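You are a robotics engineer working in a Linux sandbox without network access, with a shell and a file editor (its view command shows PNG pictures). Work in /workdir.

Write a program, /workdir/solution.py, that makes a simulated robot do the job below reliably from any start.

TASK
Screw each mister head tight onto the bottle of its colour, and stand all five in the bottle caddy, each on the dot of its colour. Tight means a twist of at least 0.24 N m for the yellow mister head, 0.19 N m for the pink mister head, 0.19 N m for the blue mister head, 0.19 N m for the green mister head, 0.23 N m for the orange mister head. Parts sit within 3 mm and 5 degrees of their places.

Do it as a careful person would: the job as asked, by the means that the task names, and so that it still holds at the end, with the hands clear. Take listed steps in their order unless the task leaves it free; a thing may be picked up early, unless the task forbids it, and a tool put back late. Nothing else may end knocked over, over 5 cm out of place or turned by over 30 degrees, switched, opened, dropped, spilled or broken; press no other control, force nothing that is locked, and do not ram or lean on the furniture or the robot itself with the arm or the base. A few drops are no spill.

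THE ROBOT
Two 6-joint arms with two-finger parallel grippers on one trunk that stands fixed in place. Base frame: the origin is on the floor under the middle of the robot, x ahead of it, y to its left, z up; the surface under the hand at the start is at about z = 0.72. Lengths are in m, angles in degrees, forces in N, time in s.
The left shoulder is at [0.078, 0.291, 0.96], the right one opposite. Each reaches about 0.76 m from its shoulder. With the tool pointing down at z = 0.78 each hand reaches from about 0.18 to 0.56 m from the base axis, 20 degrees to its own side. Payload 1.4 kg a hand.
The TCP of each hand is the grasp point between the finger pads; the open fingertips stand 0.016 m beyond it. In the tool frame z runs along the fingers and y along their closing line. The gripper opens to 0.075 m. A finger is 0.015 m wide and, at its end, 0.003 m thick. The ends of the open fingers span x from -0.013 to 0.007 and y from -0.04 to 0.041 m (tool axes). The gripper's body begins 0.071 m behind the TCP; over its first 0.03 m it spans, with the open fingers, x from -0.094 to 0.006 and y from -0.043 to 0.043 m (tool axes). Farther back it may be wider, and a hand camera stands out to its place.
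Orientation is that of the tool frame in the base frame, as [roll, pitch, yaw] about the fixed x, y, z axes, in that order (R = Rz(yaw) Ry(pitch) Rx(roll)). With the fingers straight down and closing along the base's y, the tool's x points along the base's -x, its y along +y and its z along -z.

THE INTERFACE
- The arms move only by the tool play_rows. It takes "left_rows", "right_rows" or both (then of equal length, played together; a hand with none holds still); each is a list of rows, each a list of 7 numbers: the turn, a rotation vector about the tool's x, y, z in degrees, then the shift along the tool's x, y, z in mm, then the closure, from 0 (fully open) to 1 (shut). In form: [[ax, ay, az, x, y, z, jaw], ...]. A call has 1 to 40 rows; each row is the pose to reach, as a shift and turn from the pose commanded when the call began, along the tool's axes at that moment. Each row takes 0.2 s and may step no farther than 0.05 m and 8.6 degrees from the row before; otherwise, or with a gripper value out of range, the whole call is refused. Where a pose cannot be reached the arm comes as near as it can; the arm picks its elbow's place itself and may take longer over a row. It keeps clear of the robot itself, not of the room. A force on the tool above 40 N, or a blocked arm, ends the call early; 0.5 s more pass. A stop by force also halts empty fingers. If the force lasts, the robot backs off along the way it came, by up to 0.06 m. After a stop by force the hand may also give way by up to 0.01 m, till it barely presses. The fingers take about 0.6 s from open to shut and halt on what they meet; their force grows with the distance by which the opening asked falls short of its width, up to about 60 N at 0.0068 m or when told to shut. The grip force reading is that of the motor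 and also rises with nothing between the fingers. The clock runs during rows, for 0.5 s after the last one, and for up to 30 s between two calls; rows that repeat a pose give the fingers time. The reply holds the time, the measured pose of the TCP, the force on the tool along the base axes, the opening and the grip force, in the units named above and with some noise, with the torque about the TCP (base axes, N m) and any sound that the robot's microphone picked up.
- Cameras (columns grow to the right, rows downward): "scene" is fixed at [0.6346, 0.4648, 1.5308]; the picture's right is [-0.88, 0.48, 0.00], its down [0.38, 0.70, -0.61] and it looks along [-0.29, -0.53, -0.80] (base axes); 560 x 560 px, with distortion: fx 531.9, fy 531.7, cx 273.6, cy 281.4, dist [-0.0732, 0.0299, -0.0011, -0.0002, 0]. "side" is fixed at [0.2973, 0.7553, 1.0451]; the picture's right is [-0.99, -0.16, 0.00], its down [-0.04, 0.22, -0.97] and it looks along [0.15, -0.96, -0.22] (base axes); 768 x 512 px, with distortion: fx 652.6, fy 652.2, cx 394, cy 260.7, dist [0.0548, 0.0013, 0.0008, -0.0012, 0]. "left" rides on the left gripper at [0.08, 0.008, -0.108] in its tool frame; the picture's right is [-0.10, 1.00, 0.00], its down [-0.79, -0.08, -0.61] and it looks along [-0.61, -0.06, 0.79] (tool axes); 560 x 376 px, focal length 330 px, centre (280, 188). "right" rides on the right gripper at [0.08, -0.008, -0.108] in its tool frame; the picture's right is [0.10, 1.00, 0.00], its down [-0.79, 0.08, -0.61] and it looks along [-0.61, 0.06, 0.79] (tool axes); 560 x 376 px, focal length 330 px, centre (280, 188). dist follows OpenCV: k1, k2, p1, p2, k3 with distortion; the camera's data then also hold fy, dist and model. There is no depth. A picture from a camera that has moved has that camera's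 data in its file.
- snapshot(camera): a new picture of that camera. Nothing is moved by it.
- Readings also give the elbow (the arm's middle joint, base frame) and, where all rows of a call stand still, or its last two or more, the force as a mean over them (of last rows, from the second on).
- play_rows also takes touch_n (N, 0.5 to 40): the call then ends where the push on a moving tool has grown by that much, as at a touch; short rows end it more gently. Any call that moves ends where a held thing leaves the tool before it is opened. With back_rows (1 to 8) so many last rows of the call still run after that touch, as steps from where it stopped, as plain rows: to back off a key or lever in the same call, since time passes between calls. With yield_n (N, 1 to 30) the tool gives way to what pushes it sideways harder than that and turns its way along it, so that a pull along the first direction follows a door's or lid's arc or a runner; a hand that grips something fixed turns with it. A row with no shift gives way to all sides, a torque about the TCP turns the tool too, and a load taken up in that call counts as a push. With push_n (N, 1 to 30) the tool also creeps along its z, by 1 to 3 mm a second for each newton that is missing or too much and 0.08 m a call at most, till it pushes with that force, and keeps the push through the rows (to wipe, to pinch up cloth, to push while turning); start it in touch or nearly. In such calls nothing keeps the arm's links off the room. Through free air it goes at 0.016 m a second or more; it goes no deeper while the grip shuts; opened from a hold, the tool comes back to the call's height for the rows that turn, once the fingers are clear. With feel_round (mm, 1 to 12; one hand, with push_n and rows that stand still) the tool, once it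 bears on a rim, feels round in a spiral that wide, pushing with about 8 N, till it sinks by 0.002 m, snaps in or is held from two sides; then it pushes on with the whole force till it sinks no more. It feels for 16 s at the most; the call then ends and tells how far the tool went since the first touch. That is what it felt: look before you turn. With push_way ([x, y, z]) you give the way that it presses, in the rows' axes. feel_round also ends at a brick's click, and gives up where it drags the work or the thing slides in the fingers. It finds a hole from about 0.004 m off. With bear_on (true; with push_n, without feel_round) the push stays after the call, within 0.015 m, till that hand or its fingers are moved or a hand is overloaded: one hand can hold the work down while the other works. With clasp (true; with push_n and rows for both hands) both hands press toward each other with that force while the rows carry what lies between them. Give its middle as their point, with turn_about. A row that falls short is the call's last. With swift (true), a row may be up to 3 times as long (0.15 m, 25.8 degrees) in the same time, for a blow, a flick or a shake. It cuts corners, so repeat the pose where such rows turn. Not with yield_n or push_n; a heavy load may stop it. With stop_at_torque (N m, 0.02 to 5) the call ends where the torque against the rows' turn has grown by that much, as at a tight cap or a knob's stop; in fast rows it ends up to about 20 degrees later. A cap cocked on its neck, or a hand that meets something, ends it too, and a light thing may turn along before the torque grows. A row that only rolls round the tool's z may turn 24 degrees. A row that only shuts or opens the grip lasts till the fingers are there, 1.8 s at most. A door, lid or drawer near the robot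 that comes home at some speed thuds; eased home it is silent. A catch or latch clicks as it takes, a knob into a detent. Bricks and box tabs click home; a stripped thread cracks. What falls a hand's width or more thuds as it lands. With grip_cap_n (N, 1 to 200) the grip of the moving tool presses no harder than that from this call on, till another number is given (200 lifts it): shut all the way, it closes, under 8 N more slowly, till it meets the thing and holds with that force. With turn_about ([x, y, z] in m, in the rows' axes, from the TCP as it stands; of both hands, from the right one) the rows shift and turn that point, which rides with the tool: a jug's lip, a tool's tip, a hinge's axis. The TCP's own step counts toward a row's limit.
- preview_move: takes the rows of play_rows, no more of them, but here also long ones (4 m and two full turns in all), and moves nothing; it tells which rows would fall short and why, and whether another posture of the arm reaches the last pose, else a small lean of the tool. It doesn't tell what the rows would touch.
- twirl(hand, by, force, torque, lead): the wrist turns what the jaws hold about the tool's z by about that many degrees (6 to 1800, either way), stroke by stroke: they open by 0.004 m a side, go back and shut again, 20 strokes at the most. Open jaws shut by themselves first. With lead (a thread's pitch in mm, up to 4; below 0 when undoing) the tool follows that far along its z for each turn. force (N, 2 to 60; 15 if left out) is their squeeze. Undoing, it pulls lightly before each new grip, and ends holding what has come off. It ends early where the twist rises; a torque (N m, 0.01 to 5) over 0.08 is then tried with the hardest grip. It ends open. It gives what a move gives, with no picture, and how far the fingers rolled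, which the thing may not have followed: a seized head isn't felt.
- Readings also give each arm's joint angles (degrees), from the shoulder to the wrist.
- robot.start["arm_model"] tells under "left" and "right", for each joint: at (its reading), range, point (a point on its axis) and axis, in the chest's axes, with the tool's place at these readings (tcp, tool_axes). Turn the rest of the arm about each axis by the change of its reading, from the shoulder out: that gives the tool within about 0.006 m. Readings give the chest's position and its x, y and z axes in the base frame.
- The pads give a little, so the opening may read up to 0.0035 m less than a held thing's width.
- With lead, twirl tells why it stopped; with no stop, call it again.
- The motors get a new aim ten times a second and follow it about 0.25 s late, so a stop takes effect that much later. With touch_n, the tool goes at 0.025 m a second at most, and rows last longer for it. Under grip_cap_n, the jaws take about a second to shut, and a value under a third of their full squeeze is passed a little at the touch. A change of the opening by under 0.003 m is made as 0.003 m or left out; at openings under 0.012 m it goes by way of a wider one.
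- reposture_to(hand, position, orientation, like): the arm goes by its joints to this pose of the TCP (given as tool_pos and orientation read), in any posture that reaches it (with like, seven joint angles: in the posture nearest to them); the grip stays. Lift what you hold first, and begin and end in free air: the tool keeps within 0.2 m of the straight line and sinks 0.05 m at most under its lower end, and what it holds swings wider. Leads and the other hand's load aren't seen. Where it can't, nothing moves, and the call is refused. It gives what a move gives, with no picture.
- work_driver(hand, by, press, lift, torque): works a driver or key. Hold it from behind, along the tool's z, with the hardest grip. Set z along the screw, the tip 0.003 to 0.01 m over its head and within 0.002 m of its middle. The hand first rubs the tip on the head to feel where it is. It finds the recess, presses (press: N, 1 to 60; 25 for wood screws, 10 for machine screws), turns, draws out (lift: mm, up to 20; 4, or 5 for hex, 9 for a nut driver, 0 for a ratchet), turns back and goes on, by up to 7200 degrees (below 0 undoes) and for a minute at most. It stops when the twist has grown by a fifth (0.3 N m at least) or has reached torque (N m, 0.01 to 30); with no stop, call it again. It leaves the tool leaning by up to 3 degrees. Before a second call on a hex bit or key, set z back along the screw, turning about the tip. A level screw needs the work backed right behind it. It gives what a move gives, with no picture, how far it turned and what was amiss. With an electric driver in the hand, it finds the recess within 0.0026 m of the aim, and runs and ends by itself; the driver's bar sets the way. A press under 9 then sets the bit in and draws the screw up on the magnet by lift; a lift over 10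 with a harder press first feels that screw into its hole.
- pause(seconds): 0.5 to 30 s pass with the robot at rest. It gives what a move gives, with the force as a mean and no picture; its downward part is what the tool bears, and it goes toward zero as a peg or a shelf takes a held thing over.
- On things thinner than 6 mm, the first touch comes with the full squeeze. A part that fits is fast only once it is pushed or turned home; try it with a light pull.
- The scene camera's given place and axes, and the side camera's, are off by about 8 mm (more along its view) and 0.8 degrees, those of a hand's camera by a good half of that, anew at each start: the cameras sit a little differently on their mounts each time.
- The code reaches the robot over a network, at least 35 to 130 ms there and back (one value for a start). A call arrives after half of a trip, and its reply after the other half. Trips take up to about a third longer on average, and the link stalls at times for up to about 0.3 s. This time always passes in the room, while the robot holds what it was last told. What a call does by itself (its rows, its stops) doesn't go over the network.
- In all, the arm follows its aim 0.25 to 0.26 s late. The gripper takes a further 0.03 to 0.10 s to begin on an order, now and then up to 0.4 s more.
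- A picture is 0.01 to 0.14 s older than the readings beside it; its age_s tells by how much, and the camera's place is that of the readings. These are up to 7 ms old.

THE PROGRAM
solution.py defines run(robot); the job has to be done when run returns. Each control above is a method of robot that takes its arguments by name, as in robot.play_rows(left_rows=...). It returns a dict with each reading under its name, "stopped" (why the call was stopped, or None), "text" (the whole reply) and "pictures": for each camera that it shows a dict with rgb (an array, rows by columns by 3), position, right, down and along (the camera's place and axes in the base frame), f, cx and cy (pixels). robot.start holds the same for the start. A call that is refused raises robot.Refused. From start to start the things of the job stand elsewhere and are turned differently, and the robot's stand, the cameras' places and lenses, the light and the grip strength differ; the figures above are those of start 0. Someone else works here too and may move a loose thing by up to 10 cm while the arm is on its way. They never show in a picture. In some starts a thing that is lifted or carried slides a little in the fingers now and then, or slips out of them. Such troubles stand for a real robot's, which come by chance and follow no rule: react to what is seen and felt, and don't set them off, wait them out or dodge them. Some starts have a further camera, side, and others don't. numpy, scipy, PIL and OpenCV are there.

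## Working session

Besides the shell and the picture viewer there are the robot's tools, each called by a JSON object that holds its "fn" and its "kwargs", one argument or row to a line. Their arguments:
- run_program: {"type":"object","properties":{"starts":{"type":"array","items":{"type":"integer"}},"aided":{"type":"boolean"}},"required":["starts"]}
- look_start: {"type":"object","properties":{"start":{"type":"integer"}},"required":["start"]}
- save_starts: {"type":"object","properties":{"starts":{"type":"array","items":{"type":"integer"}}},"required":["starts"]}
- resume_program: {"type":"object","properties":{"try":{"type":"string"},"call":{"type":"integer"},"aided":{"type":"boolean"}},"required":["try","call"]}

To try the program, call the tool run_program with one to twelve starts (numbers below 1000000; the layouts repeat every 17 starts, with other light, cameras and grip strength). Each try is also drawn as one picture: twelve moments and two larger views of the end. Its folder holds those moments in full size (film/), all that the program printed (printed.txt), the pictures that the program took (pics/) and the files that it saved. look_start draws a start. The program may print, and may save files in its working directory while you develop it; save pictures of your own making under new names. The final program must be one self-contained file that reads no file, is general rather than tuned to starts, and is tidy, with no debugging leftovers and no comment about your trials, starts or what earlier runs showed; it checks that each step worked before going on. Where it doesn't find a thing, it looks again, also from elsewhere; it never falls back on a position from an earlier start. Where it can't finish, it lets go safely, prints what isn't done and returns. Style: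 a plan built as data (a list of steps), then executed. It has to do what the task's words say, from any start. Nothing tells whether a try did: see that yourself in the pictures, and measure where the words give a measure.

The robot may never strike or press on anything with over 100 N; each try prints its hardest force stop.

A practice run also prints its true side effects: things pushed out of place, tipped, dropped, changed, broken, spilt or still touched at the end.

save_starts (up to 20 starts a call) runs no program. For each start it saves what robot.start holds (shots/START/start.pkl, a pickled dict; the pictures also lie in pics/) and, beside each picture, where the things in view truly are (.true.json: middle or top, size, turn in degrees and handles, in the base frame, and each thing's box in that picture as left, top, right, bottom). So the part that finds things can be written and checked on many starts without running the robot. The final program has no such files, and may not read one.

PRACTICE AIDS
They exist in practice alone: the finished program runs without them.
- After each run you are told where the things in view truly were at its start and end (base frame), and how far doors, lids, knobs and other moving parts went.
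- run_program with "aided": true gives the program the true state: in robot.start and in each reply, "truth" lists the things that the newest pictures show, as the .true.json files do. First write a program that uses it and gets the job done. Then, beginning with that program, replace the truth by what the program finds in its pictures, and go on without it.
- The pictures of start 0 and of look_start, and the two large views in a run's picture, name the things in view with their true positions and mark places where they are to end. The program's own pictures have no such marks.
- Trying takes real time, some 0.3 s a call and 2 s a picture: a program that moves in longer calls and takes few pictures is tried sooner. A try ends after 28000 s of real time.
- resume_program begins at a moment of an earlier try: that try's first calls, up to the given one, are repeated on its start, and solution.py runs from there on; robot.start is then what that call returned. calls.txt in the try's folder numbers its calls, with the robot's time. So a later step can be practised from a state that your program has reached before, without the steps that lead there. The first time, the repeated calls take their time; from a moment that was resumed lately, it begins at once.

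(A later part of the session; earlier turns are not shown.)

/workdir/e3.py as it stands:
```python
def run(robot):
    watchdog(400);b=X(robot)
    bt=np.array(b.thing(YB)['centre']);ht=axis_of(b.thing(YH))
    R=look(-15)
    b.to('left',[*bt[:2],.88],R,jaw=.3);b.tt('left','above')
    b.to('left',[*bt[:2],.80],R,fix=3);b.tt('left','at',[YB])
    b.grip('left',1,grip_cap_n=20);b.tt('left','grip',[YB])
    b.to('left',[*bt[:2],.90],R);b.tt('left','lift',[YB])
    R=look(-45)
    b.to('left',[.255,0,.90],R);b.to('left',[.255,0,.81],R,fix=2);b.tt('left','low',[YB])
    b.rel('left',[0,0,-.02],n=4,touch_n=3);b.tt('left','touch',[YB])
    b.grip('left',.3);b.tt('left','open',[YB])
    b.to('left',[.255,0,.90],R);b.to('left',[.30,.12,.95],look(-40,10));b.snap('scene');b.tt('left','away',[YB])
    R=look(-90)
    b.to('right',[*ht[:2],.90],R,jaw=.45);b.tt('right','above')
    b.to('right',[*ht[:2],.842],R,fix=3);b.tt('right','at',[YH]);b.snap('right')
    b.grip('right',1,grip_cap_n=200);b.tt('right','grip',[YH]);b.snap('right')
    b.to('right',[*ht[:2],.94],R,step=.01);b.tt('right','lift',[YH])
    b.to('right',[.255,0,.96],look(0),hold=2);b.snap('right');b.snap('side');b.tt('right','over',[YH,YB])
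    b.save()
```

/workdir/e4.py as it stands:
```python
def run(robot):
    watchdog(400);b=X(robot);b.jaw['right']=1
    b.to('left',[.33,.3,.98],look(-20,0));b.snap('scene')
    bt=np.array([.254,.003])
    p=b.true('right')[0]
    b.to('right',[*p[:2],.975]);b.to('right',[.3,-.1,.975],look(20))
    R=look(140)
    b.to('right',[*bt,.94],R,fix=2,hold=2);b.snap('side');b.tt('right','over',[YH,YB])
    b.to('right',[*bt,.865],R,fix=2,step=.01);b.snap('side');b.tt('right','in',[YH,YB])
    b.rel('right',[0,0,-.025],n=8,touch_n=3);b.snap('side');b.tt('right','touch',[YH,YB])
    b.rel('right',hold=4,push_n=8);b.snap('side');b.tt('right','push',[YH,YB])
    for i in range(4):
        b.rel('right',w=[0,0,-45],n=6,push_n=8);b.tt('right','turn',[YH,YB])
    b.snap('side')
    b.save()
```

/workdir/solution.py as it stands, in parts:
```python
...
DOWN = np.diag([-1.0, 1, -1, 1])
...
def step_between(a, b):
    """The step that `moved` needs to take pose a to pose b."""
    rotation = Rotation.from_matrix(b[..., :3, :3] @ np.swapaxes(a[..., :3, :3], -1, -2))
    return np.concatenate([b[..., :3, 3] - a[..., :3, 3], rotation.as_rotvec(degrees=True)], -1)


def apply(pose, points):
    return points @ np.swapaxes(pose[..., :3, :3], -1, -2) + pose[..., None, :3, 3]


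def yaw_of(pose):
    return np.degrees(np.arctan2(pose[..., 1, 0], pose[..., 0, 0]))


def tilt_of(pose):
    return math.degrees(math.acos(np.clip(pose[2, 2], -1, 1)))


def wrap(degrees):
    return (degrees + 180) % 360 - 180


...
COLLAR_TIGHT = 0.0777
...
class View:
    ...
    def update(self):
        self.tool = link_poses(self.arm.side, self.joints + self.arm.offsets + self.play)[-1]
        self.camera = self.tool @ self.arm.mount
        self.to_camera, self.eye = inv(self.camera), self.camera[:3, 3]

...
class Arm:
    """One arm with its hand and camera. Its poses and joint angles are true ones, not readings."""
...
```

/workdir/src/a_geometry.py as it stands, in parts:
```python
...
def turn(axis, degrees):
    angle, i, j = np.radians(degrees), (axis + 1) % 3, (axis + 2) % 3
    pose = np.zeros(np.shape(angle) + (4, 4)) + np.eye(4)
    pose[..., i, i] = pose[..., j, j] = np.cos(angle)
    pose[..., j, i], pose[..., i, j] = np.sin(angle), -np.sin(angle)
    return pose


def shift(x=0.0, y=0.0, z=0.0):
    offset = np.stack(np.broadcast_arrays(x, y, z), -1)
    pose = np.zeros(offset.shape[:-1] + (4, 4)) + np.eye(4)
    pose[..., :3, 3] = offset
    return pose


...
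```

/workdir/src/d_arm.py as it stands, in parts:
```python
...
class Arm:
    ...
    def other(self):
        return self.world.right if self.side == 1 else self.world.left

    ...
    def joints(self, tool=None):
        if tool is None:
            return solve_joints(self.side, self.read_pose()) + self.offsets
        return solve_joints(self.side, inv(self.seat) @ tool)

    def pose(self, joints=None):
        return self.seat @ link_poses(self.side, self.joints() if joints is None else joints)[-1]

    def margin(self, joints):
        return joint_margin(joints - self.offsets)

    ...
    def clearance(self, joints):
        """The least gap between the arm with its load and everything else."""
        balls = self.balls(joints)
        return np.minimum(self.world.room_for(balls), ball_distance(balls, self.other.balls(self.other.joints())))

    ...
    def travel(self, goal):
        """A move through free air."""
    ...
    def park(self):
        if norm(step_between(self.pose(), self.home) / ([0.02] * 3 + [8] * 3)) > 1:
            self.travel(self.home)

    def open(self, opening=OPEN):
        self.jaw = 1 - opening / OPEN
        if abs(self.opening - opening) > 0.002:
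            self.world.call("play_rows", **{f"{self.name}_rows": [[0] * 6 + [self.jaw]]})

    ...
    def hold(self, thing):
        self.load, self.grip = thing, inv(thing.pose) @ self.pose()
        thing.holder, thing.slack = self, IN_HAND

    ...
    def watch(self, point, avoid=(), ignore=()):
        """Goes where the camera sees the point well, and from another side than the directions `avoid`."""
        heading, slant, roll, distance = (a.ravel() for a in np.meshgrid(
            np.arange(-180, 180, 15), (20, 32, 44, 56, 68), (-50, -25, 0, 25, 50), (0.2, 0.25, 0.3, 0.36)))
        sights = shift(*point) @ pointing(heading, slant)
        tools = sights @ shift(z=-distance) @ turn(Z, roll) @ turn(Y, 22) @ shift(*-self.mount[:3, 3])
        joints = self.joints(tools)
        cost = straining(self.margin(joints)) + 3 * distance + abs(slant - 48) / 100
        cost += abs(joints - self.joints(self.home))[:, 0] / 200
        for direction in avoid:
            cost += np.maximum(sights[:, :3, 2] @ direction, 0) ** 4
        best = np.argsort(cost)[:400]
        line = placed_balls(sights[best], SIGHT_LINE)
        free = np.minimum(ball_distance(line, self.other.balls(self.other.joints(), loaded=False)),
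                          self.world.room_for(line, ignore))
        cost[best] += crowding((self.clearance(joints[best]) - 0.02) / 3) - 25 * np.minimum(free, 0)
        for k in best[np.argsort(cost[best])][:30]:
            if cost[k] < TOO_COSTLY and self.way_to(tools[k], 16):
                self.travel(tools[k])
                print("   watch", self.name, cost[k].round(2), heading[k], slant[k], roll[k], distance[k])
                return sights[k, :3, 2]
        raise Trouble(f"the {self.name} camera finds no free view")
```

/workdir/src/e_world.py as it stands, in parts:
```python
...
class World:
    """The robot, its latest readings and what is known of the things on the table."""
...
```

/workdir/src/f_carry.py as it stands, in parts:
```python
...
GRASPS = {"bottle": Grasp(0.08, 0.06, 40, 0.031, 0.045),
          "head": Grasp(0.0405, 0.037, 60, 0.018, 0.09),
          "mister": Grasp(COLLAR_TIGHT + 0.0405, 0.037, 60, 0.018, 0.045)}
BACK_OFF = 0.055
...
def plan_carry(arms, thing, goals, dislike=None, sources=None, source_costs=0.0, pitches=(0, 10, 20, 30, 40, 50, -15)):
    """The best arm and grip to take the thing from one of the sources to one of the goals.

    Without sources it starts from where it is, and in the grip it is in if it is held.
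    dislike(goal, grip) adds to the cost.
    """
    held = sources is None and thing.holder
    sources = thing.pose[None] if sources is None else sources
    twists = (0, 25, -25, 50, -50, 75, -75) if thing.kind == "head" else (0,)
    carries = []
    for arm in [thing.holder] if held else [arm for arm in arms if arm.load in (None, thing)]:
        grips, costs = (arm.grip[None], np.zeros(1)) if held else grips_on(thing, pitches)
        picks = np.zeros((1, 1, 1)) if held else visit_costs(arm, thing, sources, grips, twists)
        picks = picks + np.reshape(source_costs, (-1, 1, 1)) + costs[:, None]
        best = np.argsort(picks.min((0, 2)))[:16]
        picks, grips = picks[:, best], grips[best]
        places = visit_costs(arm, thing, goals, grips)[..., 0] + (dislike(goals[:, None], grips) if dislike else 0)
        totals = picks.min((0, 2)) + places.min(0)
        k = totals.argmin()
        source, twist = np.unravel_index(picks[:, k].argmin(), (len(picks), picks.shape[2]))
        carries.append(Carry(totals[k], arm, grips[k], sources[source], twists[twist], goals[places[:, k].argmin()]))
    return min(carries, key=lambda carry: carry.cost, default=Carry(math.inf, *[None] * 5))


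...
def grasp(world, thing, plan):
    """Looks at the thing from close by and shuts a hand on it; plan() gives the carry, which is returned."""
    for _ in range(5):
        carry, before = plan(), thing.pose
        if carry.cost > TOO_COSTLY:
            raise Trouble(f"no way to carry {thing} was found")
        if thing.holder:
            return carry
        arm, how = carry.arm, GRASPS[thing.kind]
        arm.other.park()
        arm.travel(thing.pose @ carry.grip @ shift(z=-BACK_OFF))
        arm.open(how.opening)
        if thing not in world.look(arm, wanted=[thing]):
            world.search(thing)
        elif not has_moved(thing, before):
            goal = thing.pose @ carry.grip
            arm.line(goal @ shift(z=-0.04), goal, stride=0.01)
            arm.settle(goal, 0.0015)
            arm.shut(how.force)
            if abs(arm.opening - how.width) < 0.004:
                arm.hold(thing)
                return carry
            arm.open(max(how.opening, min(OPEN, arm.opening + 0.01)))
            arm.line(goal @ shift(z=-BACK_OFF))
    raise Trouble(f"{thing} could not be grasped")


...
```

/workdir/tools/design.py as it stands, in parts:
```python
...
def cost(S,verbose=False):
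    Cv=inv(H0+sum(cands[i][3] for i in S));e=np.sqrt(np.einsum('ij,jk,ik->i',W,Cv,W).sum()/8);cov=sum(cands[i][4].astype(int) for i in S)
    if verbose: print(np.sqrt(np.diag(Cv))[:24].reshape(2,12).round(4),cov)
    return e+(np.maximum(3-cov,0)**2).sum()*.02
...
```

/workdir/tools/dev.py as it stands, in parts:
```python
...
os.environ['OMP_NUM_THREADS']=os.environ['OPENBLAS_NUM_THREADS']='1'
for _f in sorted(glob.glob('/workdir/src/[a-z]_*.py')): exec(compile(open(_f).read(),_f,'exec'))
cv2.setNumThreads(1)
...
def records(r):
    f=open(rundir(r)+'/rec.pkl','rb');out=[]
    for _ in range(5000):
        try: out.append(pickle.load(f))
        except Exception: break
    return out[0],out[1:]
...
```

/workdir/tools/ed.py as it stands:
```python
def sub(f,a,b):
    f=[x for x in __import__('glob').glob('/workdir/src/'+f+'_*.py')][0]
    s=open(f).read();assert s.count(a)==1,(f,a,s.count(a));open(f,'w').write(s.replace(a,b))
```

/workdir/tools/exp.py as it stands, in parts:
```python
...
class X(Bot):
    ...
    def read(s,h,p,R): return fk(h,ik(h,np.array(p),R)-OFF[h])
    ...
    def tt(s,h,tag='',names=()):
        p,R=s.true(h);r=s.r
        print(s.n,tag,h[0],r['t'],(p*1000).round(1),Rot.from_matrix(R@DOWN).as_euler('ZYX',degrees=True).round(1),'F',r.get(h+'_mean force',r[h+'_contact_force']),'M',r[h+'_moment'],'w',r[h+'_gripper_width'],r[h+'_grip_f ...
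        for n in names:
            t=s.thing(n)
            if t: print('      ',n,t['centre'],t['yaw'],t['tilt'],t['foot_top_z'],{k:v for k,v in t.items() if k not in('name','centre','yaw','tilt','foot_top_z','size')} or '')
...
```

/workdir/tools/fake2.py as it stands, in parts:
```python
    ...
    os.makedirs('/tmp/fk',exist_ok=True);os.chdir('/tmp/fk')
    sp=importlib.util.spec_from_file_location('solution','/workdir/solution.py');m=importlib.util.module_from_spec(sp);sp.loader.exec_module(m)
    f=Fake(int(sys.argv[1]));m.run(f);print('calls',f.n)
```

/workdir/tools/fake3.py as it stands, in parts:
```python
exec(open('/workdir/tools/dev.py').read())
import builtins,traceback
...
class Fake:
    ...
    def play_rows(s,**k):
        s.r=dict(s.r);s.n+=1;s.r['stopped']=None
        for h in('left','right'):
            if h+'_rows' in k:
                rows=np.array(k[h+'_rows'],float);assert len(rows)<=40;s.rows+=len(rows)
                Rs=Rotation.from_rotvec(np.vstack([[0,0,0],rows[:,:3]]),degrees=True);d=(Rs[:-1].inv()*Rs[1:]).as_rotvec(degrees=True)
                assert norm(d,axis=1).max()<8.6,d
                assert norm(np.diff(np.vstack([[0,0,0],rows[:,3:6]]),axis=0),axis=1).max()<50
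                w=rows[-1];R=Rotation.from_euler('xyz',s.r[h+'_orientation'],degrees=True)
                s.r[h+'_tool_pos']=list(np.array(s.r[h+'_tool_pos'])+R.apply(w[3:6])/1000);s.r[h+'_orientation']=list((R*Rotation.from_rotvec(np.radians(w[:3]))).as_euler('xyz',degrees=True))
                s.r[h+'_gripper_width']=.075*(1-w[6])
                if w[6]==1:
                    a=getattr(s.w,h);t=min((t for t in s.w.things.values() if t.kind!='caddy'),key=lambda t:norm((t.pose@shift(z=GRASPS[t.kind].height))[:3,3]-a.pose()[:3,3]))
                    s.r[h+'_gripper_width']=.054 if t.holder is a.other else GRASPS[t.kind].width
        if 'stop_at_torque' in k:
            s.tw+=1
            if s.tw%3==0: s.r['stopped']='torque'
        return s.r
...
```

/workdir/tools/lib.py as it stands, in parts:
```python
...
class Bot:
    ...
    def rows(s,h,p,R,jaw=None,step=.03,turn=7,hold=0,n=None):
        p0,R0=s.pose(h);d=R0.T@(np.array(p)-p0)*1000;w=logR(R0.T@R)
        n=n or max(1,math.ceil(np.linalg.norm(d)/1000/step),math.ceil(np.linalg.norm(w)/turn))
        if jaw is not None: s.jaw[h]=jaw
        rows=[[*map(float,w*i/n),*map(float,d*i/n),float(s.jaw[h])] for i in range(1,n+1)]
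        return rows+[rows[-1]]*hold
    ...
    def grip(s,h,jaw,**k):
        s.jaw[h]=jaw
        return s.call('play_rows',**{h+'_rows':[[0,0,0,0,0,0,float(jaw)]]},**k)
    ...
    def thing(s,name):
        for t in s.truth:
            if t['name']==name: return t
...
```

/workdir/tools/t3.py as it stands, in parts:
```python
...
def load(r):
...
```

```bash
cd /workdir; python - <<'E'
exec(open('/workdir/tools/ed.py').read())
sub('f','''    sources = thing.pose[None] if sources is None else sources
    twists = (0, 25, -25, 50, -50, 75, -75) if thing.kind == "head" else (0,)
''','''    twists = (0, 25, -25, 50, -50) if thing.kind == "head" else (0,)
    if sources is None:
        spins = np.array([0, 15, -15] if thing.kind == "head" and not held else [0])
        sources, source_costs = thing.pose @ turn(Z, spins), 0.02 * abs(spins)
''')
sub('f','''    dislike(goal, grip) adds to the cost.
''','''    The shutting fingers may spin a head a little in its stand, and it may be twisted as it is lifted.
    dislike(goal, grip) adds to the cost.
''')
sub('f','''        arm, how = carry.arm, GRASPS[thing.kind]
        arm.other.park()
        arm.travel(thing.pose @ carry.grip @ shift(z=-BACK_OFF))
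''','''        arm, how, spin = carry.arm, GRASPS[thing.kind], inv(before) @ carry.source
        arm.other.park()
        arm.travel(carry.source @ carry.grip @ shift(z=-BACK_OFF))
''')
sub('f','''            goal = thing.pose @ carry.grip
''','''            goal = thing.pose @ spin @ carry.grip
''')
sub('f','''                arm.hold(thing)
''','''                thing.pose = thing.pose @ spin
                arm.hold(thing)
''')
sub('f','Grasp(0.0405, 0.037,','Grasp(0.0405, 0.042,')
sub('f','0.0405, 0.037, 60, 0.018, 0.045','0.0405, 0.042, 60, 0.018, 0.045')
sub('d','best = np.argsort(cost)[:400]','best = np.argsort(cost)[:900]')
E
cat > /tmp/c.py <<'E'
import sys;sys.argv=['x']
exec(open('/workdir/tools/fake3.py').read())
P=builtins.print
_w=Arm.way_to
def wt(s,goal,tries=200):
    r=_w(s,goal,tries)
    if r is None:
        p=np.linspace(s.joints(),s.joints(goal),10);P(s.name,goal[:3,3],s.joints(goal).round(),s.margin(s.joints(s.pose(p))).round(),(s.clearance(p)*1000).round())
    return r
Arm.way_to=wt
for k in(2,5,13,10):
    f=Fake(k);f.k=k;w=World(f);f.w=w;LOG=[]
    try:
        for st in PLAN: st.action(w,st.colour)
    except Trouble as e: P(e)
    P(*LOG)
E
timeout 200 python /tmp/c.py | cut -c1-330 | awk 'NR%4==0 || /^b/'
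```

```text
bL0/0:0.0 hR20/-25:0.4 mR*0/0:0.0 mL0/0:0.0 bL30/0:0.2 hR0/0:0.1 mR*0/0:0.0 mL10/0:0.1 bL0/0:0.0 hR30/-25:0.5 mR*0/0:0.0 mR*0/0:0.1 bL20/0:0.1 hR0/0:0.1 mR*0/0:0.0 mL0/0:0.0 bL0/0:0.0 hR20/-25:0.2 mR*0/0:0.0 mR*0/0:0.0
bL0/0:0.0 hR30/-25:0.3 mR*0/0:0.0 mL0/0:0.0 bL0/0:0.0 hR10/0:0.1 mR*0/0:0.0 mR*0/0:0.5 bL0/0:0.0 hR50/0:0.6 mR*0/0:0.0 mR*0/0:0.1 bL0/0:0.0 [hover m1 c15] hR0/0:0.1 mR*0/0:0.0 mL0/0:0.0 bL0/0:0.0 hR20/-25:0.2 mR*0/0:0.0 mR*0/0:0.0 [hover m1 c8]
right [0.3362 0.1054 0.8531] [ 61.  30. 108.  11. 123. 108.] [10. 17. 24. 31. 39. 46. 53. 43. 29. 14.] [136. 153. 140.  86.  40.  22.   9. -19.  -1.  36.]
bL0/0:0.0 hR20/-25:0.6 mR*0/0:0.0 mL0/0:0.0 bL0/0:0.0 hR0/0:0.1 mR*0/0:0.0 mL0/0:0.1 bL0/0:0.0 hR30/-25:0.6 mR*0/0:0.0 mR*0/0:0.1 bL0/0:0.0 hR0/0:0.1 mR*0/0:0.0 mL0/0:0.0 bL0/0:0.0 hR20/-25:0.2 mR*0/0:0.0 mR*0/0:0.0
bL0/0:0.0 hR30/-25:0.3 mR*0/0:0.0 mL0/0:0.0 bL0/0:0.0 hR10/0:0.1 mR*0/0:0.0 mL0/0:0.0 bL0/0:0.0 hR50/-25:0.4 mR*0/0:0.0 mR*0/0:0.2 bL0/0:0.0 hR20/0:0.2 mR*0/0:0.0 mL0/0:0.0 bL0/0:0.0 hR30/0:0.2 mR*0/0:0.0 mR*0/0:0.0
```

```bash
cd /workdir; cat > tools/wrap.py <<'E'


import pickle as _pk, builtins as _bi, threading as _th, os as _os, traceback as _tb, time as _tm, sys as _sy, io as _io, base64 as _b64
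np.set_printoptions(precision=3,suppress=True,linewidth=200,legacy='1.25')
_STATE=None
def print(*a):
    with open('out.txt','a') as f: _bi.print(REC.n,*[round(x,4) if isinstance(x,float) else x for x in a],file=f)
class _Rec:
    def __init__(s,robot): s.robot=robot;s.start=robot.start;s.Refused=robot.Refused;s.n=0;s.f=open('rec.pkl','wb');_pk.dump(robot.start,s.f);s.truth={t['name']:t for t in robot.start.get('truth') or []};s.gauge=np.eye(4);s.fresh=set()
    def __getattr__(s,name):
        def f(**k):
            r=getattr(s.robot,name)(**k);s.n+=1;_pk.dump((name,k,r),s.f);s.f.flush()
            if name=='snapshot': s.truth.update({t['name']:t for t in r.get('truth') or []})
            if r.get('stopped'): print('   stopped:',r['stopped'][:110])
            for l in r.get('text','').split('\n'):
                if 'sound' in l or 'heard' in l: print('   ',l[:120])
            return r
        return f
def _err(th):
    """believed minus true centre (mm), with the true tilt"""
    out=[]
    for kind in {'mister':('bottle','head')}.get(th.kind,(th.kind,)):
        t=REC.truth.get('bottle caddy' if kind=='caddy' else f'{th.colour} mister {kind}')
        if not t: return None
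        c={'caddy':[0,0,.02],'bottle':[0,0,.0458],'head':[.012,0,-.0077+(th.kind=='mister')*(COLLAR_TIGHT if th.tight else .081)]}[kind]
        out.append((apply(th.pose,np.array([c]))[0],np.array(t['centre']),t))
    return out
_survey=World.survey
def _sv(w):
    _survey(w)
    P=[e[0] for e in map(_err,w.things.values()) if e]
    if len(P)>3:
        A,B=np.array([p[0][:2] for p in P]),np.array([p[1][:2] for p in P]);a,b=A-A.mean(0),B-B.mean(0)
        R=turn(Z,np.degrees(np.arctan2((a[:,0]*b[:,1]-a[:,1]*b[:,0]).sum(),(a*b).sum())));REC.gauge=shift(*B.mean(0))@R@shift(*-A.mean(0))
        print('survey err',(norm(apply(REC.gauge,np.array([p[0] for p in P]))[:,:2]-B,axis=1)*1000).round(1))
    print('survey',len(w.things),*[(a.calibration*([1]*6+([1000]*3+[1]*3)*2)).round(1)[[3,4,5,6,7,8,12]] for a in w.arms])
World.survey=_sv
_look=World.look
def _lk(w,*arms,wanted=()):
    before={t:t.pose for t in w.things.values()}
    seen=_look(w,*arms,wanted=wanted);o=[]
    for t in w.things.values():
        d=step_between(before[t],t.pose)
        if t.holder or t in wanted or norm(d[:3])>.004:
            s=f"{(t.colour or '')[:2]}-{t.kind[0]}{'*' if t.holder else ''}"
            if t not in seen: o.append(s+' UNSEEN');continue
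            s+=f" d{(d[:3]*1000).round(1)}"+(f" tilt {tilt_of(t.pose):.1f}" if t.kind!='caddy' else '')
            for b,c,tt in _err(t) or []: s+=f" e{((apply(REC.gauge,b[None])[0]-c)*1000).round(1)}"
            if _err(t) and t.kind!='caddy': s+=f" T{tt['tilt']}"
            o.append(s.replace('[ ','[').replace('  ',' ').replace('  ',' '))
    print('  ',_sy._getframe(1).f_code.co_name,''.join(a.name[0] for a in arms),' | '.join(o))
    return seen
World.look=_lk
_pu=pick_up
def pick_up(w,th,plan):
    held=th.holder;c=_pu(w,th,plan);T=c.goal@c.grip@DOWN
    print('   carry',c.arm.name,'held' if held else '',f'pitch {tilt_of(T):.0f} twist {c.twist} cost {c.cost:.2f} w {c.arm.opening} goal',c.goal[:2,3],f'heading {yaw_of(T):.0f}');return c
class _P(_pk.Pickler):
    def persistent_id(s,o):
        if o is REC: return 'REC'
        if isinstance(o,type) and o.__name__ in('World','Arm','Thing','Part','Shape'): return o.__name__
class _U(_pk.Unpickler):
    def persistent_load(s,p): return globals()[p]
def _wrap(i,step):
    def action(w,c):
        if _STATE and i<_STATE[0] and not getattr(REC,'live',0): return
        if _STATE and not getattr(REC,'live',0):
            w0,REC.gauge,REC.truth=_U(_io.BytesIO(_b64.b64decode(_STATE[1]))).load();w.__dict__.update(w0.__dict__);REC.live=1;REC.n=_STATE[2]
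            for a in w.arms: a.world=w
        elif i:
            with open(f'state_{REC.n}_{i}.pkl','wb') as f: _P(f).dump((w,REC.gauge,REC.truth))
        print('##',i,step.action.__name__,c,'t',w.reply['t'])
        step.action(w,c)
    action.__name__=step.action.__name__
    return step._replace(action=action)
PLAN=[_wrap(i,s) for i,s in enumerate(PLAN)]
_run=run
def run(robot):
    global REC
    t=_th.Timer(2400,lambda:_os._exit(3));t.daemon=True;t.start()
    REC=_Rec(robot);t0=_tm.time()
    try: _run(REC)
    except Exception: print(_tb.format_exc()[-900:])
    finally: print('calls',REC.n,'real',round(_tm.time()-t0),'cpu',round(_tm.process_time()));t.cancel()
E
cat > tools/build.py <<'E'
import sys,glob,base64,os
s=''.join(open(f).read() for f in sorted(glob.glob('/workdir/src/[a-z]_*.py')))
if sys.argv[1:]!=['final']:
    w=open('/workdir/tools/wrap.py').read()
    if sys.argv[1:]:
        f=glob.glob(f'/workdir/runs/{sys.argv[1]}*/state_*_{sys.argv[2]}.pkl');f=sorted(f,key=lambda x:int(x.split('_')[-2]))[int(sys.argv[3]) if sys.argv[3:] else 0];n=int(f.split('_')[-2])
        w=w.replace('_STATE=None',f'_STATE=({sys.argv[2]},{base64.b64encode(open(f,"rb").read())!r},{n})');print('resume',f.split('/')[-2],'call',n)
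    s+=w
compile(s,'solution','exec');open('/workdir/solution.py','w').write(s)
E
python tools/build.py
```

```text
(no output)
```

{"fn": "run_program", "kwargs": {
  "starts": [0],
  "aided": true
}}

```text
start 0: the program ran to its end; ended at 140 s after 79 calls; force stops 0; side effects: mi yellow head is still touched; picture: runs/013_start0/film.png
truly, at the start (base frame, m): bottle caddy middle [0.396, 0.046, 0.74], turned -99.0 degrees; yellow mister bottle middle [0.342, 0.258, 0.766], turned -99.0 degrees; pink mister bottle middle [0.544, 0.097, 0.766], turned -114.0 degrees; blue mister bottle middle [0.257, 0.256, 0.766], turned -94.0 degrees; green mister bottle middle [0.544, 0.228, 0.766], turned -100.0 degrees; orange mister bottle middle [0.428, 0.247, 0.766], turned -102.0 degrees; yellow mister head middle [0.435, -0.18, 0.794], turned -90.0 degrees; pink mister head middle [0.31, -0.132, 0.794], turned 90.0 degrees; blue mister head middle [0.478, -0.133, 0.794], turned 90.0 degrees; green mister head middle [0.351, -0.179, 0.794], turned -90.0 degrees; orange mister head middle [0.394, -0.133, 0.794], turned 90.0 degrees; screen cloth middle [0.501, -0.467, 0.741], its own corners [[0.494, -0.351, 0.721], [0.483, -0.453, 0.721], [0.431, -0.604, 0.721], [0.548, -0.413, 0.747]], 26% lying open; battery pack middle [0.418, 0.407, 0.736], turned -90.0 degrees; white arcade button middle [0.513, 0.385, 0.734], turned -90.0 degrees; drip stand middle [0.394, -0.156, 0.768], turned -90.0 degrees; blue arcade button middle [0.483, 0.445, 0.734], turned -90.0 degrees
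truly, at the end (base frame, m): bottle caddy middle [0.396, 0.046, 0.74], turned -99.0 degrees; yellow mister bottle middle [0.269, -0.002, 0.766], turned -82.0 degrees; pink mister bottle middle [0.544, 0.097, 0.766], turned -114.0 degrees; blue mister bottle middle [0.257, 0.256, 0.766], turned -94.0 degrees; green mister bottle middle [0.544, 0.228, 0.766], turned -100.0 degrees; orange mister bottle middle [0.428, 0.247, 0.766], turned -102.0 degrees; yellow mister head middle [0.279, -0.01, 0.802], turned 140.0 degrees; pink mister head middle [0.31, -0.132, 0.794], turned 90.0 degrees; blue mister head middle [0.478, -0.133, 0.794], turned 90.0 degrees; green mister head middle [0.351, -0.179, 0.794], turned -90.0 degrees; orange mister head middle [0.394, -0.133, 0.794], turned 90.0 degrees; drip stand middle [0.394, -0.156, 0.768], turned -90.0 degrees; battery pack middle [0.418, 0.407, 0.736], turned -90.0 degrees; white arcade button middle [0.513, 0.385, 0.734], turned -90.0 degrees; mister leaflet middle [0.717, 0.058, 0.853], turned -93.0 degrees
```

```bash
cd /workdir; cat runs/013_start0/out.txt
```

```text
0 ## 0 survey None t 0.0
32 survey err [0.4 0.1 0.9 0.4 0.4 0.3 0.3 0.3 1.3 0.3 0.7]
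32 survey 11 [ 1.2  1.5 -3.2  2.3 -4.2  4.5  4.4] [-2.  -0.7  0.4  3.9 -3.2 -3.6 -7.1]
32 ## 1 bring_bottle yellow t 47.3
36    grasp l ye-b d[1.4 -0.7 0. ] tilt 0.0 e[1.3 -0.6 -0.2] T0
40    carry left  pitch 0 twist 0 cost 0.00 w 0.0307 goal [ 0.27 -0.  ] heading 15
42    set_down l ye-b* d[0.1 0.2 0.4] tilt 0.7 e[1.3 0.1 -0.1] T0
50    set_down l ye-b d[-0.9 1.3 0. ] tilt 0.0 e[1.6 0.7 -0.2] T0
50 ## 2 seat_head yellow t 97.7
54    grasp r ye-h d[-1. -1.7 0.2] tilt 0.4 e[1.3 -1.2 0.1] T0
57    carry right  pitch 0 twist 0 cost 0.13 w 0.0182 goal [0.269 0.001] heading 140
60    watch left 1.26 -90 68 -50 0.25
63    line_up rl ye-b d[-1.2 -1.7 0. ] tilt 0.0 e[0.4 -1. -0.2] T0 | ye-h* d[-0.5 0.2 0.2] tilt 0.3 e[-0.2 -0.6 -0.5] T0
68    line_up rl ye-b d[0.1 0. 0. ] tilt 0.0 e[0.4 -1. -0.2] T0 | ye-h* d[0. 0.2 -0.1] tilt 0.1 e[0.6 0.2 0.2] T0
72    line_up rl ye-b d[0.1 0. 0. ] tilt 0.0 e[0.5 -1. -0.2] T0 | ye-h* d[-0.2 0.4 0.2] tilt 0.3 e[-0. -0.7 -0.5] T0
79    seat_head rl ye-h* d[0.2 -0.6 -0.1] tilt 0.1 e[-0.2 0. -0.1] T0
79 Traceback (most recent call last):
  File "solution.py", line 1484, in run
    try: _run(REC)
         ~~~~^^^^^
  File "solution.py", line 1400, in run
    step.action(world, step.colour)
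    ~~~~~~~~~~~^^^^^^^^^^^^^^^^^^^^
  File "solution.py", line 1475, in action
    step.action(w,c)
    ~~~~~~~~~~~^^^^^
  File "solution.py", line 1253, in seat_head
    raise Trouble(f"{head} does not sit on its bottle")
<run_path>.Trouble: the yellow head does not sit on its bottle

79 calls 79 real 106 cpu 30
```

View /workdir/runs/013_start0/film.png

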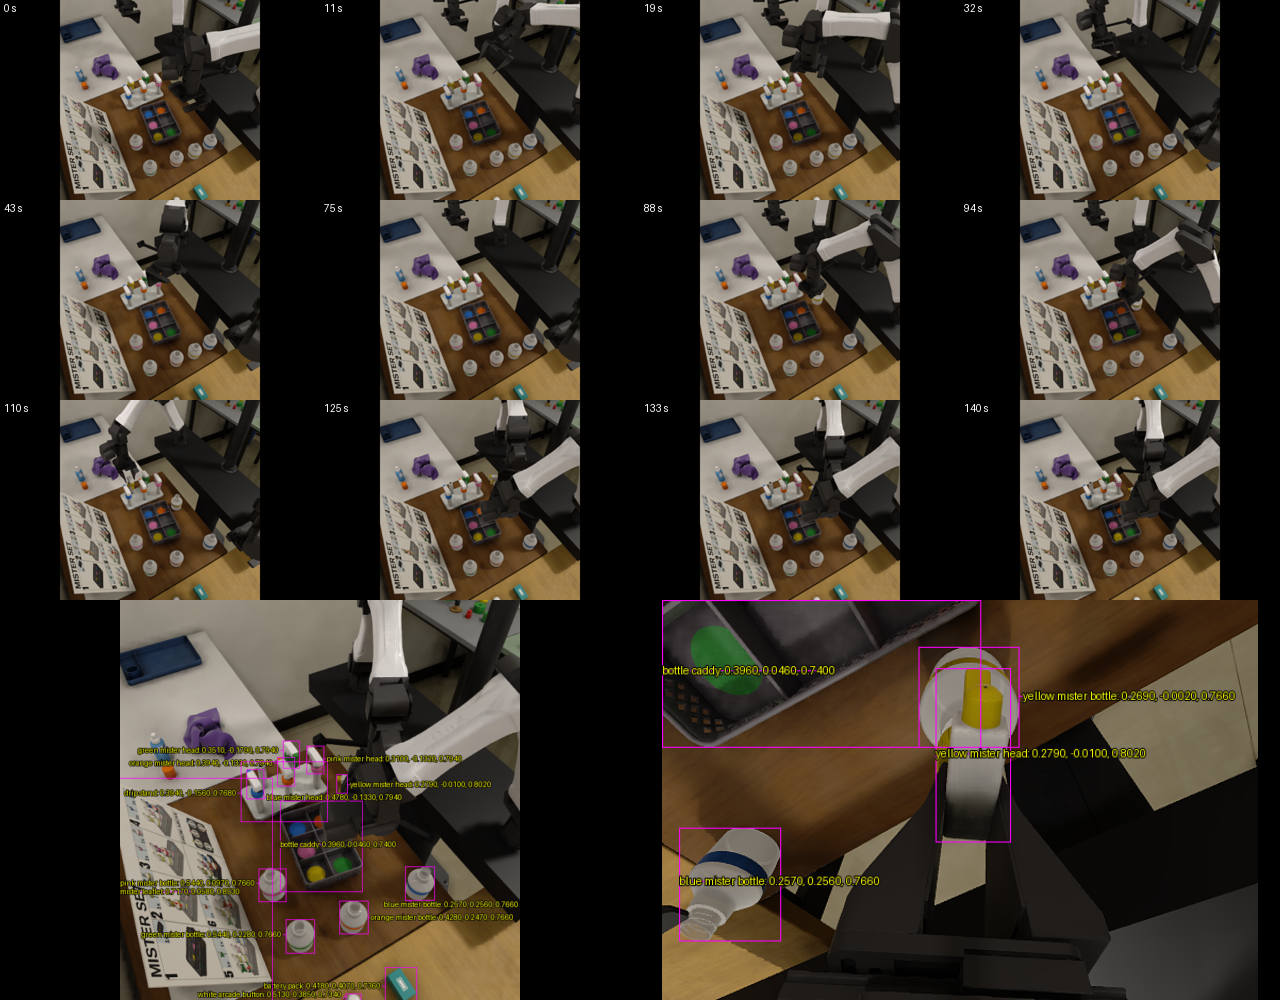

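```bash
cd /workdir; cat > tools/calls.py <<'E'
exec(open('/workdir/tools/dev.py').read())
st,R=records(sys.argv[1]);off=int(sys.argv[4]) if sys.argv[4:] else 0
for i in range(int(sys.argv[2]),min(len(R)+off,int(sys.argv[3]))+1):
    n,k,r=R[i-1-off]
    if n=='snapshot': print(i,'snap',k['camera'],[(t['name'].replace('mister ',''),t['centre'],t['yaw'],t['tilt']) for t in r.get('truth') or [] if sys.argv[5:] and sys.argv[5] in t['name']]);continue
    h='left' if 'left_rows' in k else 'right';rows=k.get(h+'_rows',[[0]*7])
    print(i,h[0],len(rows),np.round(rows[-1],1),{a:b for a,b in k.items() if 'rows' not in a} or '','->',(np.array(r[h+'_tool_pos'])*1000).round(1),r[h+'_orientation'],'F',r[h+'_contact_force'],'M',r[h+'_moment'],'w',r[h+'_gripper_width'],(r['stopped'] or '')[:60])
E
python tools/calls.py 013 57 79 0 yellow; grep -n "push" e3.py e4.py | head
```

```text
57 r 9 [  0.    0.   -0.   -1.1  -3.2 -90.1   1. ]  -> [ 437.9 -192.6  932.6] [-177.7, 0.4, 89.8] F [0.3, 1.0, -0.5] M [0.01, -0.05, -0.01] w 0.0182 
58 r 18 [   0.    -1.5 -118.9   91.6 -113.7  -47.4    1. ]  -> [325.7 -98.3 983.9] [-179.5, -1.8, -151.9] F [-0.8, 0.2, -0.9] M [0.0, 0.01, 0.03] w 0.0182 
59 r 18 [   1.2   -0.5 -112.1   -1.   107.5   46.1    1. ]  -> [274.7  -4.7 938.5] [179.2, -0.2, -39.7] F [0.8, 0.9, 1.1] M [-0.03, 0.05, -0.06] w 0.0182 
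60 l 13 [  58.5   -0.8   46.   -22.6 -296.5   64.     0.2]  -> [291.6 101.5 921.6] [-126.8, 23.0, 144.0] F [-0.9, 0.3, 0.8] M [0.02, -0.02, 0.0] w 0.0597 
61 r 2 [-0.2  0.2  0.1 -0.5 -0.9  6.6  1. ]  -> [275.2  -3.7 931.3] [179.2, -0.5, -39.6] F [0.6, 0.0, -0.3] M [-0.01, 0.02, 0.0] w 0.0182 
62 snap right [('yellow bottle', [0.269, -0.002, 0.766], -82.0, 0), ('yellow head', [0.28, -0.008, 0.88], 140.0, 0)]
63 snap left [('yellow bottle', [0.269, -0.002, 0.766], -82.0, 0), ('yellow head', [0.28, -0.008, 0.88], 140.0, 0)]
64 r 2 [-0.2 -0.2  0.2  0.5  2.2 -0.3  1. ]  -> [275.6  -4.8 931.5] [178.8, -0.5, -39.7] F [-0.6, 0.5, -0.3] M [0.01, 0.0, 0.02] w 0.0182 
65 r 2 [ 0.2 -0.2  0.1 -0.5  1.6 -0.1  1. ]  -> [273.2  -7.2 929.7] [178.6, -0.5, -39.5] F [-0.6, 0.5, -0.4] M [-0.01, 0.0, -0.04] w 0.0182 
66 r 2 [ 0.4 -0.2  0.3 -0.2 -1.7 -1.9  1. ]  -> [274.1  -5.9 931.1] [179.0, -0.5, -40.1] F [-1.3, -0.4, 0.0] M [-0.03, -0.02, -0.01] w 0.0182 
67 snap right [('yellow bottle', [0.269, -0.002, 0.766], -82.0, 0), ('yellow head', [0.278, -0.011, 0.879], 140.0, 0)]
68 snap left [('yellow bottle', [0.269, -0.002, 0.766], -82.0, 0), ('yellow head', [0.278, -0.011, 0.879], 140.0, 0)]
69 r 8 [-0.1 -0.1 -0.3 -1.7 -2.1 69.4  1. ]  -> [272.5  -3.2 864.3] [179.1, -0.1, -40.1] F [0.0, 1.0, 0.7] M [-0.02, 0.02, 0.01] w 0.0182 
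70 r 2 [-0.2  0.3 -0.3  1.9  0.1  2.7  1. ]  -> [273.5  -5.1 861.2] [179.0, -0.2, -39.9] F [-1.1, -0.6, 0.9] M [-0.01, -0.03, 0.0] w 0.0182 
71 snap right [('yellow bottle', [0.269, -0.002, 0.766], -82.0, 0), ('yellow head', [0.278, -0.01, 0.81], 140.0, 0)]
72 snap left [('yellow bottle', [0.269, -0.002, 0.766], -82.0, 0), ('yellow head', [0.278, -0.01, 0.81], 140.0, 0)]
73 r 3 [-0.1  0.3  0.2  0.  -1.  12.8  1. ]  -> [274.   -3.1 854.6] [179.0, -0.4, -39.8] F [-0.1, -0.3, 1.2] M [0.02, 0.01, 0.0] w 0.0182 
74 r 3 [-0.1  0.1  0.3  0.9  1.   6.2  1. ]  -> [274.   -3.4 853.8] [179.0, -0.4, -39.8] F [0.8, 0.1, 1.4] M [-0.02, 0.04, 0.0] w 0.0182 
75 r 3 [-0.1  0.1  0.3  0.8  0.8  5.4  1. ]  -> [273.9  -3.4 853.7] [179.0, -0.4, -39.8] F [-0.1, -0.5, -0.1] M [-0.03, 0.04, -0.02] w 0.0182 
76 r 3 [-0.1  0.1  0.3  0.8  0.7  5.3  1. ]  -> [273.9  -3.5 853.7] [179.0, -0.4, -39.8] F [-0.5, -0.5, 0.6] M [-0.02, 0.05, -0.02] w 0.0182 
77 r 6 [-0.1  0.1  0.3  0.7  0.5  8.8  1. ]  -> [273.9  -3.5 853.6] [179.0, -0.4, -39.8] F [-0.5, -0.9, -0.1] M [-0.04, 0.04, 0.03] w 0.0182 
78 snap right [('yellow bottle', [0.269, -0.002, 0.766], -82.0, 0), ('yellow head', [0.279, -0.01, 0.802], 140.0, 0)]
79 snap left [('yellow bottle', [0.269, -0.002, 0.766], -82.0, 0), ('yellow head', [0.279, -0.01, 0.802], 140.0, 0)]
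e4.py:11:    b.rel('right',hold=4,push_n=8);b.snap('side');b.tt('right','push',[YH,YB])
e4.py:13:        b.rel('right',w=[0,0,-45],n=6,push_n=8);b.tt('right','turn',[YH,YB])
```

```bash
cd /workdir; python - <<'E'
exec(open('/workdir/tools/dev.py').read())
st,R=records('013')
for i in(70,73,74,77): print(i,R[i-1][2]['text'][:900],'\n')
print([i+1 for i,r in enumerate(R) if 'short' in r[2]['text'] or 'clear' in r[2]['text']])
E
```

```text
70 t: 134.0
left_tool_pos: [0.2916, 0.1014, 0.9215]
left_orientation: [-126.8, 23.0, 144.0]
left_contact_force: [0.7, -0.4, 0.0]
left_moment: [0.02, 0.01, -0.01]
left_gripper_width: 0.0597
left_grip_force: 0.0
left_joint angles: [16.4, 18.1, 0.0, 110.7, 56.1, 33.6, -33.9]
left_elbow: [0.1581, 0.2711, 1.211]
right_tool_pos: [0.2735, -0.0051, 0.8612]
right_orientation: [179.0, -0.2, -39.9]
right_contact_force: [-1.1, -0.6, 0.9]
right_moment: [-0.01, -0.03, 0.0]
right_gripper_width: 0.0182
right_grip_force: 60.2
right_joint angles: [60.9, 27.0, 0.0, 98.6, 55.4, 90.0, -79.2]
right_elbow: [0.128, -0.1779, 1.195]
right joints allow a turn about the tool's z of: [0.0, -30.0]
chest position: [-0.0001, -0.0001, 0.9601]
chest axes: [[1.0, 0.0, 0.0], [0.0, 1.0, 0.0], [0.0, 0.0, 1.0]] 

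73 t: 136.5
left_tool_pos: [0.2916, 0.1014, 0.9215]
left_orientation: [-126.8, 23.0, 144.0]
left_contact_force: [0.6, 0.6, 0.0]
left_moment: [-0.01, 0.0, -0.01]
left_gripper_width: 0.0597
left_grip_force: 0.0
left_joint angles: [16.4, 18.1, 0.0, 110.7, 56.1, 33.6, -33.9]
left_elbow: [0.1581, 0.2711, 1.211]
right_tool_pos: [0.274, -0.0031, 0.8546]
right_orientation: [179.0, -0.4, -39.8]
right_contact_force: [-0.1, -0.3, 1.2]
right_moment: [0.02, 0.01, 0.0]
right_gripper_width: 0.0182
right_grip_force: 60.2
right_joint angles: [61.1, 28.0, 0.0, 98.8, 54.3, 90.2, -79.1]
right_elbow: [0.129, -0.174, 1.193]
right hand out of reach, approached as far as the arm can: row 2 (row 2: the arm would meet the other arm; short by 0.006 m and 0.0 degrees)
right joints allow a turn about the tool's z of: [0.0, -30.0]
chest position: [-0.0001, -0.0001, 0.9601]
chest axes: [[1.0, 0.0, 0.0], [0.0, 1.0, 0.0],  

74 t: 137.3
left_tool_pos: [0.2916, 0.1014, 0.9215]
left_orientation: [-126.8, 23.0, 144.0]
left_contact_force: [-0.4, -0.8, 0.6]
left_moment: [0.03, -0.02, 0.02]
left_gripper_width: 0.0597
left_grip_force: 0.1
left_joint angles: [16.4, 18.1, 0.0, 110.7, 56.1, 33.6, -33.9]
left_elbow: [0.1581, 0.2711, 1.211]
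right_tool_pos: [0.274, -0.0034, 0.8538]
right_orientation: [179.0, -0.4, -39.8]
right_contact_force: [0.8, 0.1, 1.4]
right_moment: [-0.02, 0.04, 0.0]
right_gripper_width: 0.0182
right_grip_force: 59.6
right_joint angles: [61.1, 28.0, 0.0, 99.0, 54.1, 90.2, -79.1]
right_elbow: [0.1299, -0.174, 1.193]
right hand out of reach, approached as far as the arm can: row 1 (row 1: the arm would meet the other arm; short by 0.003 m and 0.0 degrees)
right joints allow a turn about the tool's z of: [0.0, -30.0]
chest position: [-0.0001, -0.0001, 0.9601]
chest axes: [[1.0, 0.0, 0.0], [0.0, 1.0, 0.0] 

77 t: 140.1
left_tool_pos: [0.2916, 0.1014, 0.9214]
left_orientation: [-126.8, 23.0, 144.0]
left_contact_force: [-0.6, 0.2, 0.9]
left_moment: [0.0, 0.0, 0.0]
left_gripper_width: 0.0597
left_grip_force: 0.2
left_joint angles: [16.4, 18.1, 0.0, 110.7, 56.1, 33.6, -33.9]
left_elbow: [0.1581, 0.2711, 1.211]
right_tool_pos: [0.2739, -0.0035, 0.8536]
right_orientation: [179.0, -0.4, -39.8]
right_contact_force: [-0.5, -0.9, -0.1]
right_moment: [-0.04, 0.04, 0.03]
right_gripper_width: 0.0182
right_grip_force: 60.4
right_joint angles: [61.1, 28.0, 0.0, 99.0, 54.1, 90.2, -79.1]
right_elbow: [0.1299, -0.174, 1.193]
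right hand out of reach, approached as far as the arm can: row 2 (row 2: the arm would meet the other arm; short by 0.004 m and 0.0 degrees)
right joints allow a turn about the tool's z of: [0.0, -30.0]
chest position: [-0.0001, -0.0001, 0.9601]
chest axes: [[1.0, 0.0, 0.0], [0.0, 1.0, 0.0] 

[73, 74, 75, 76, 77]
```

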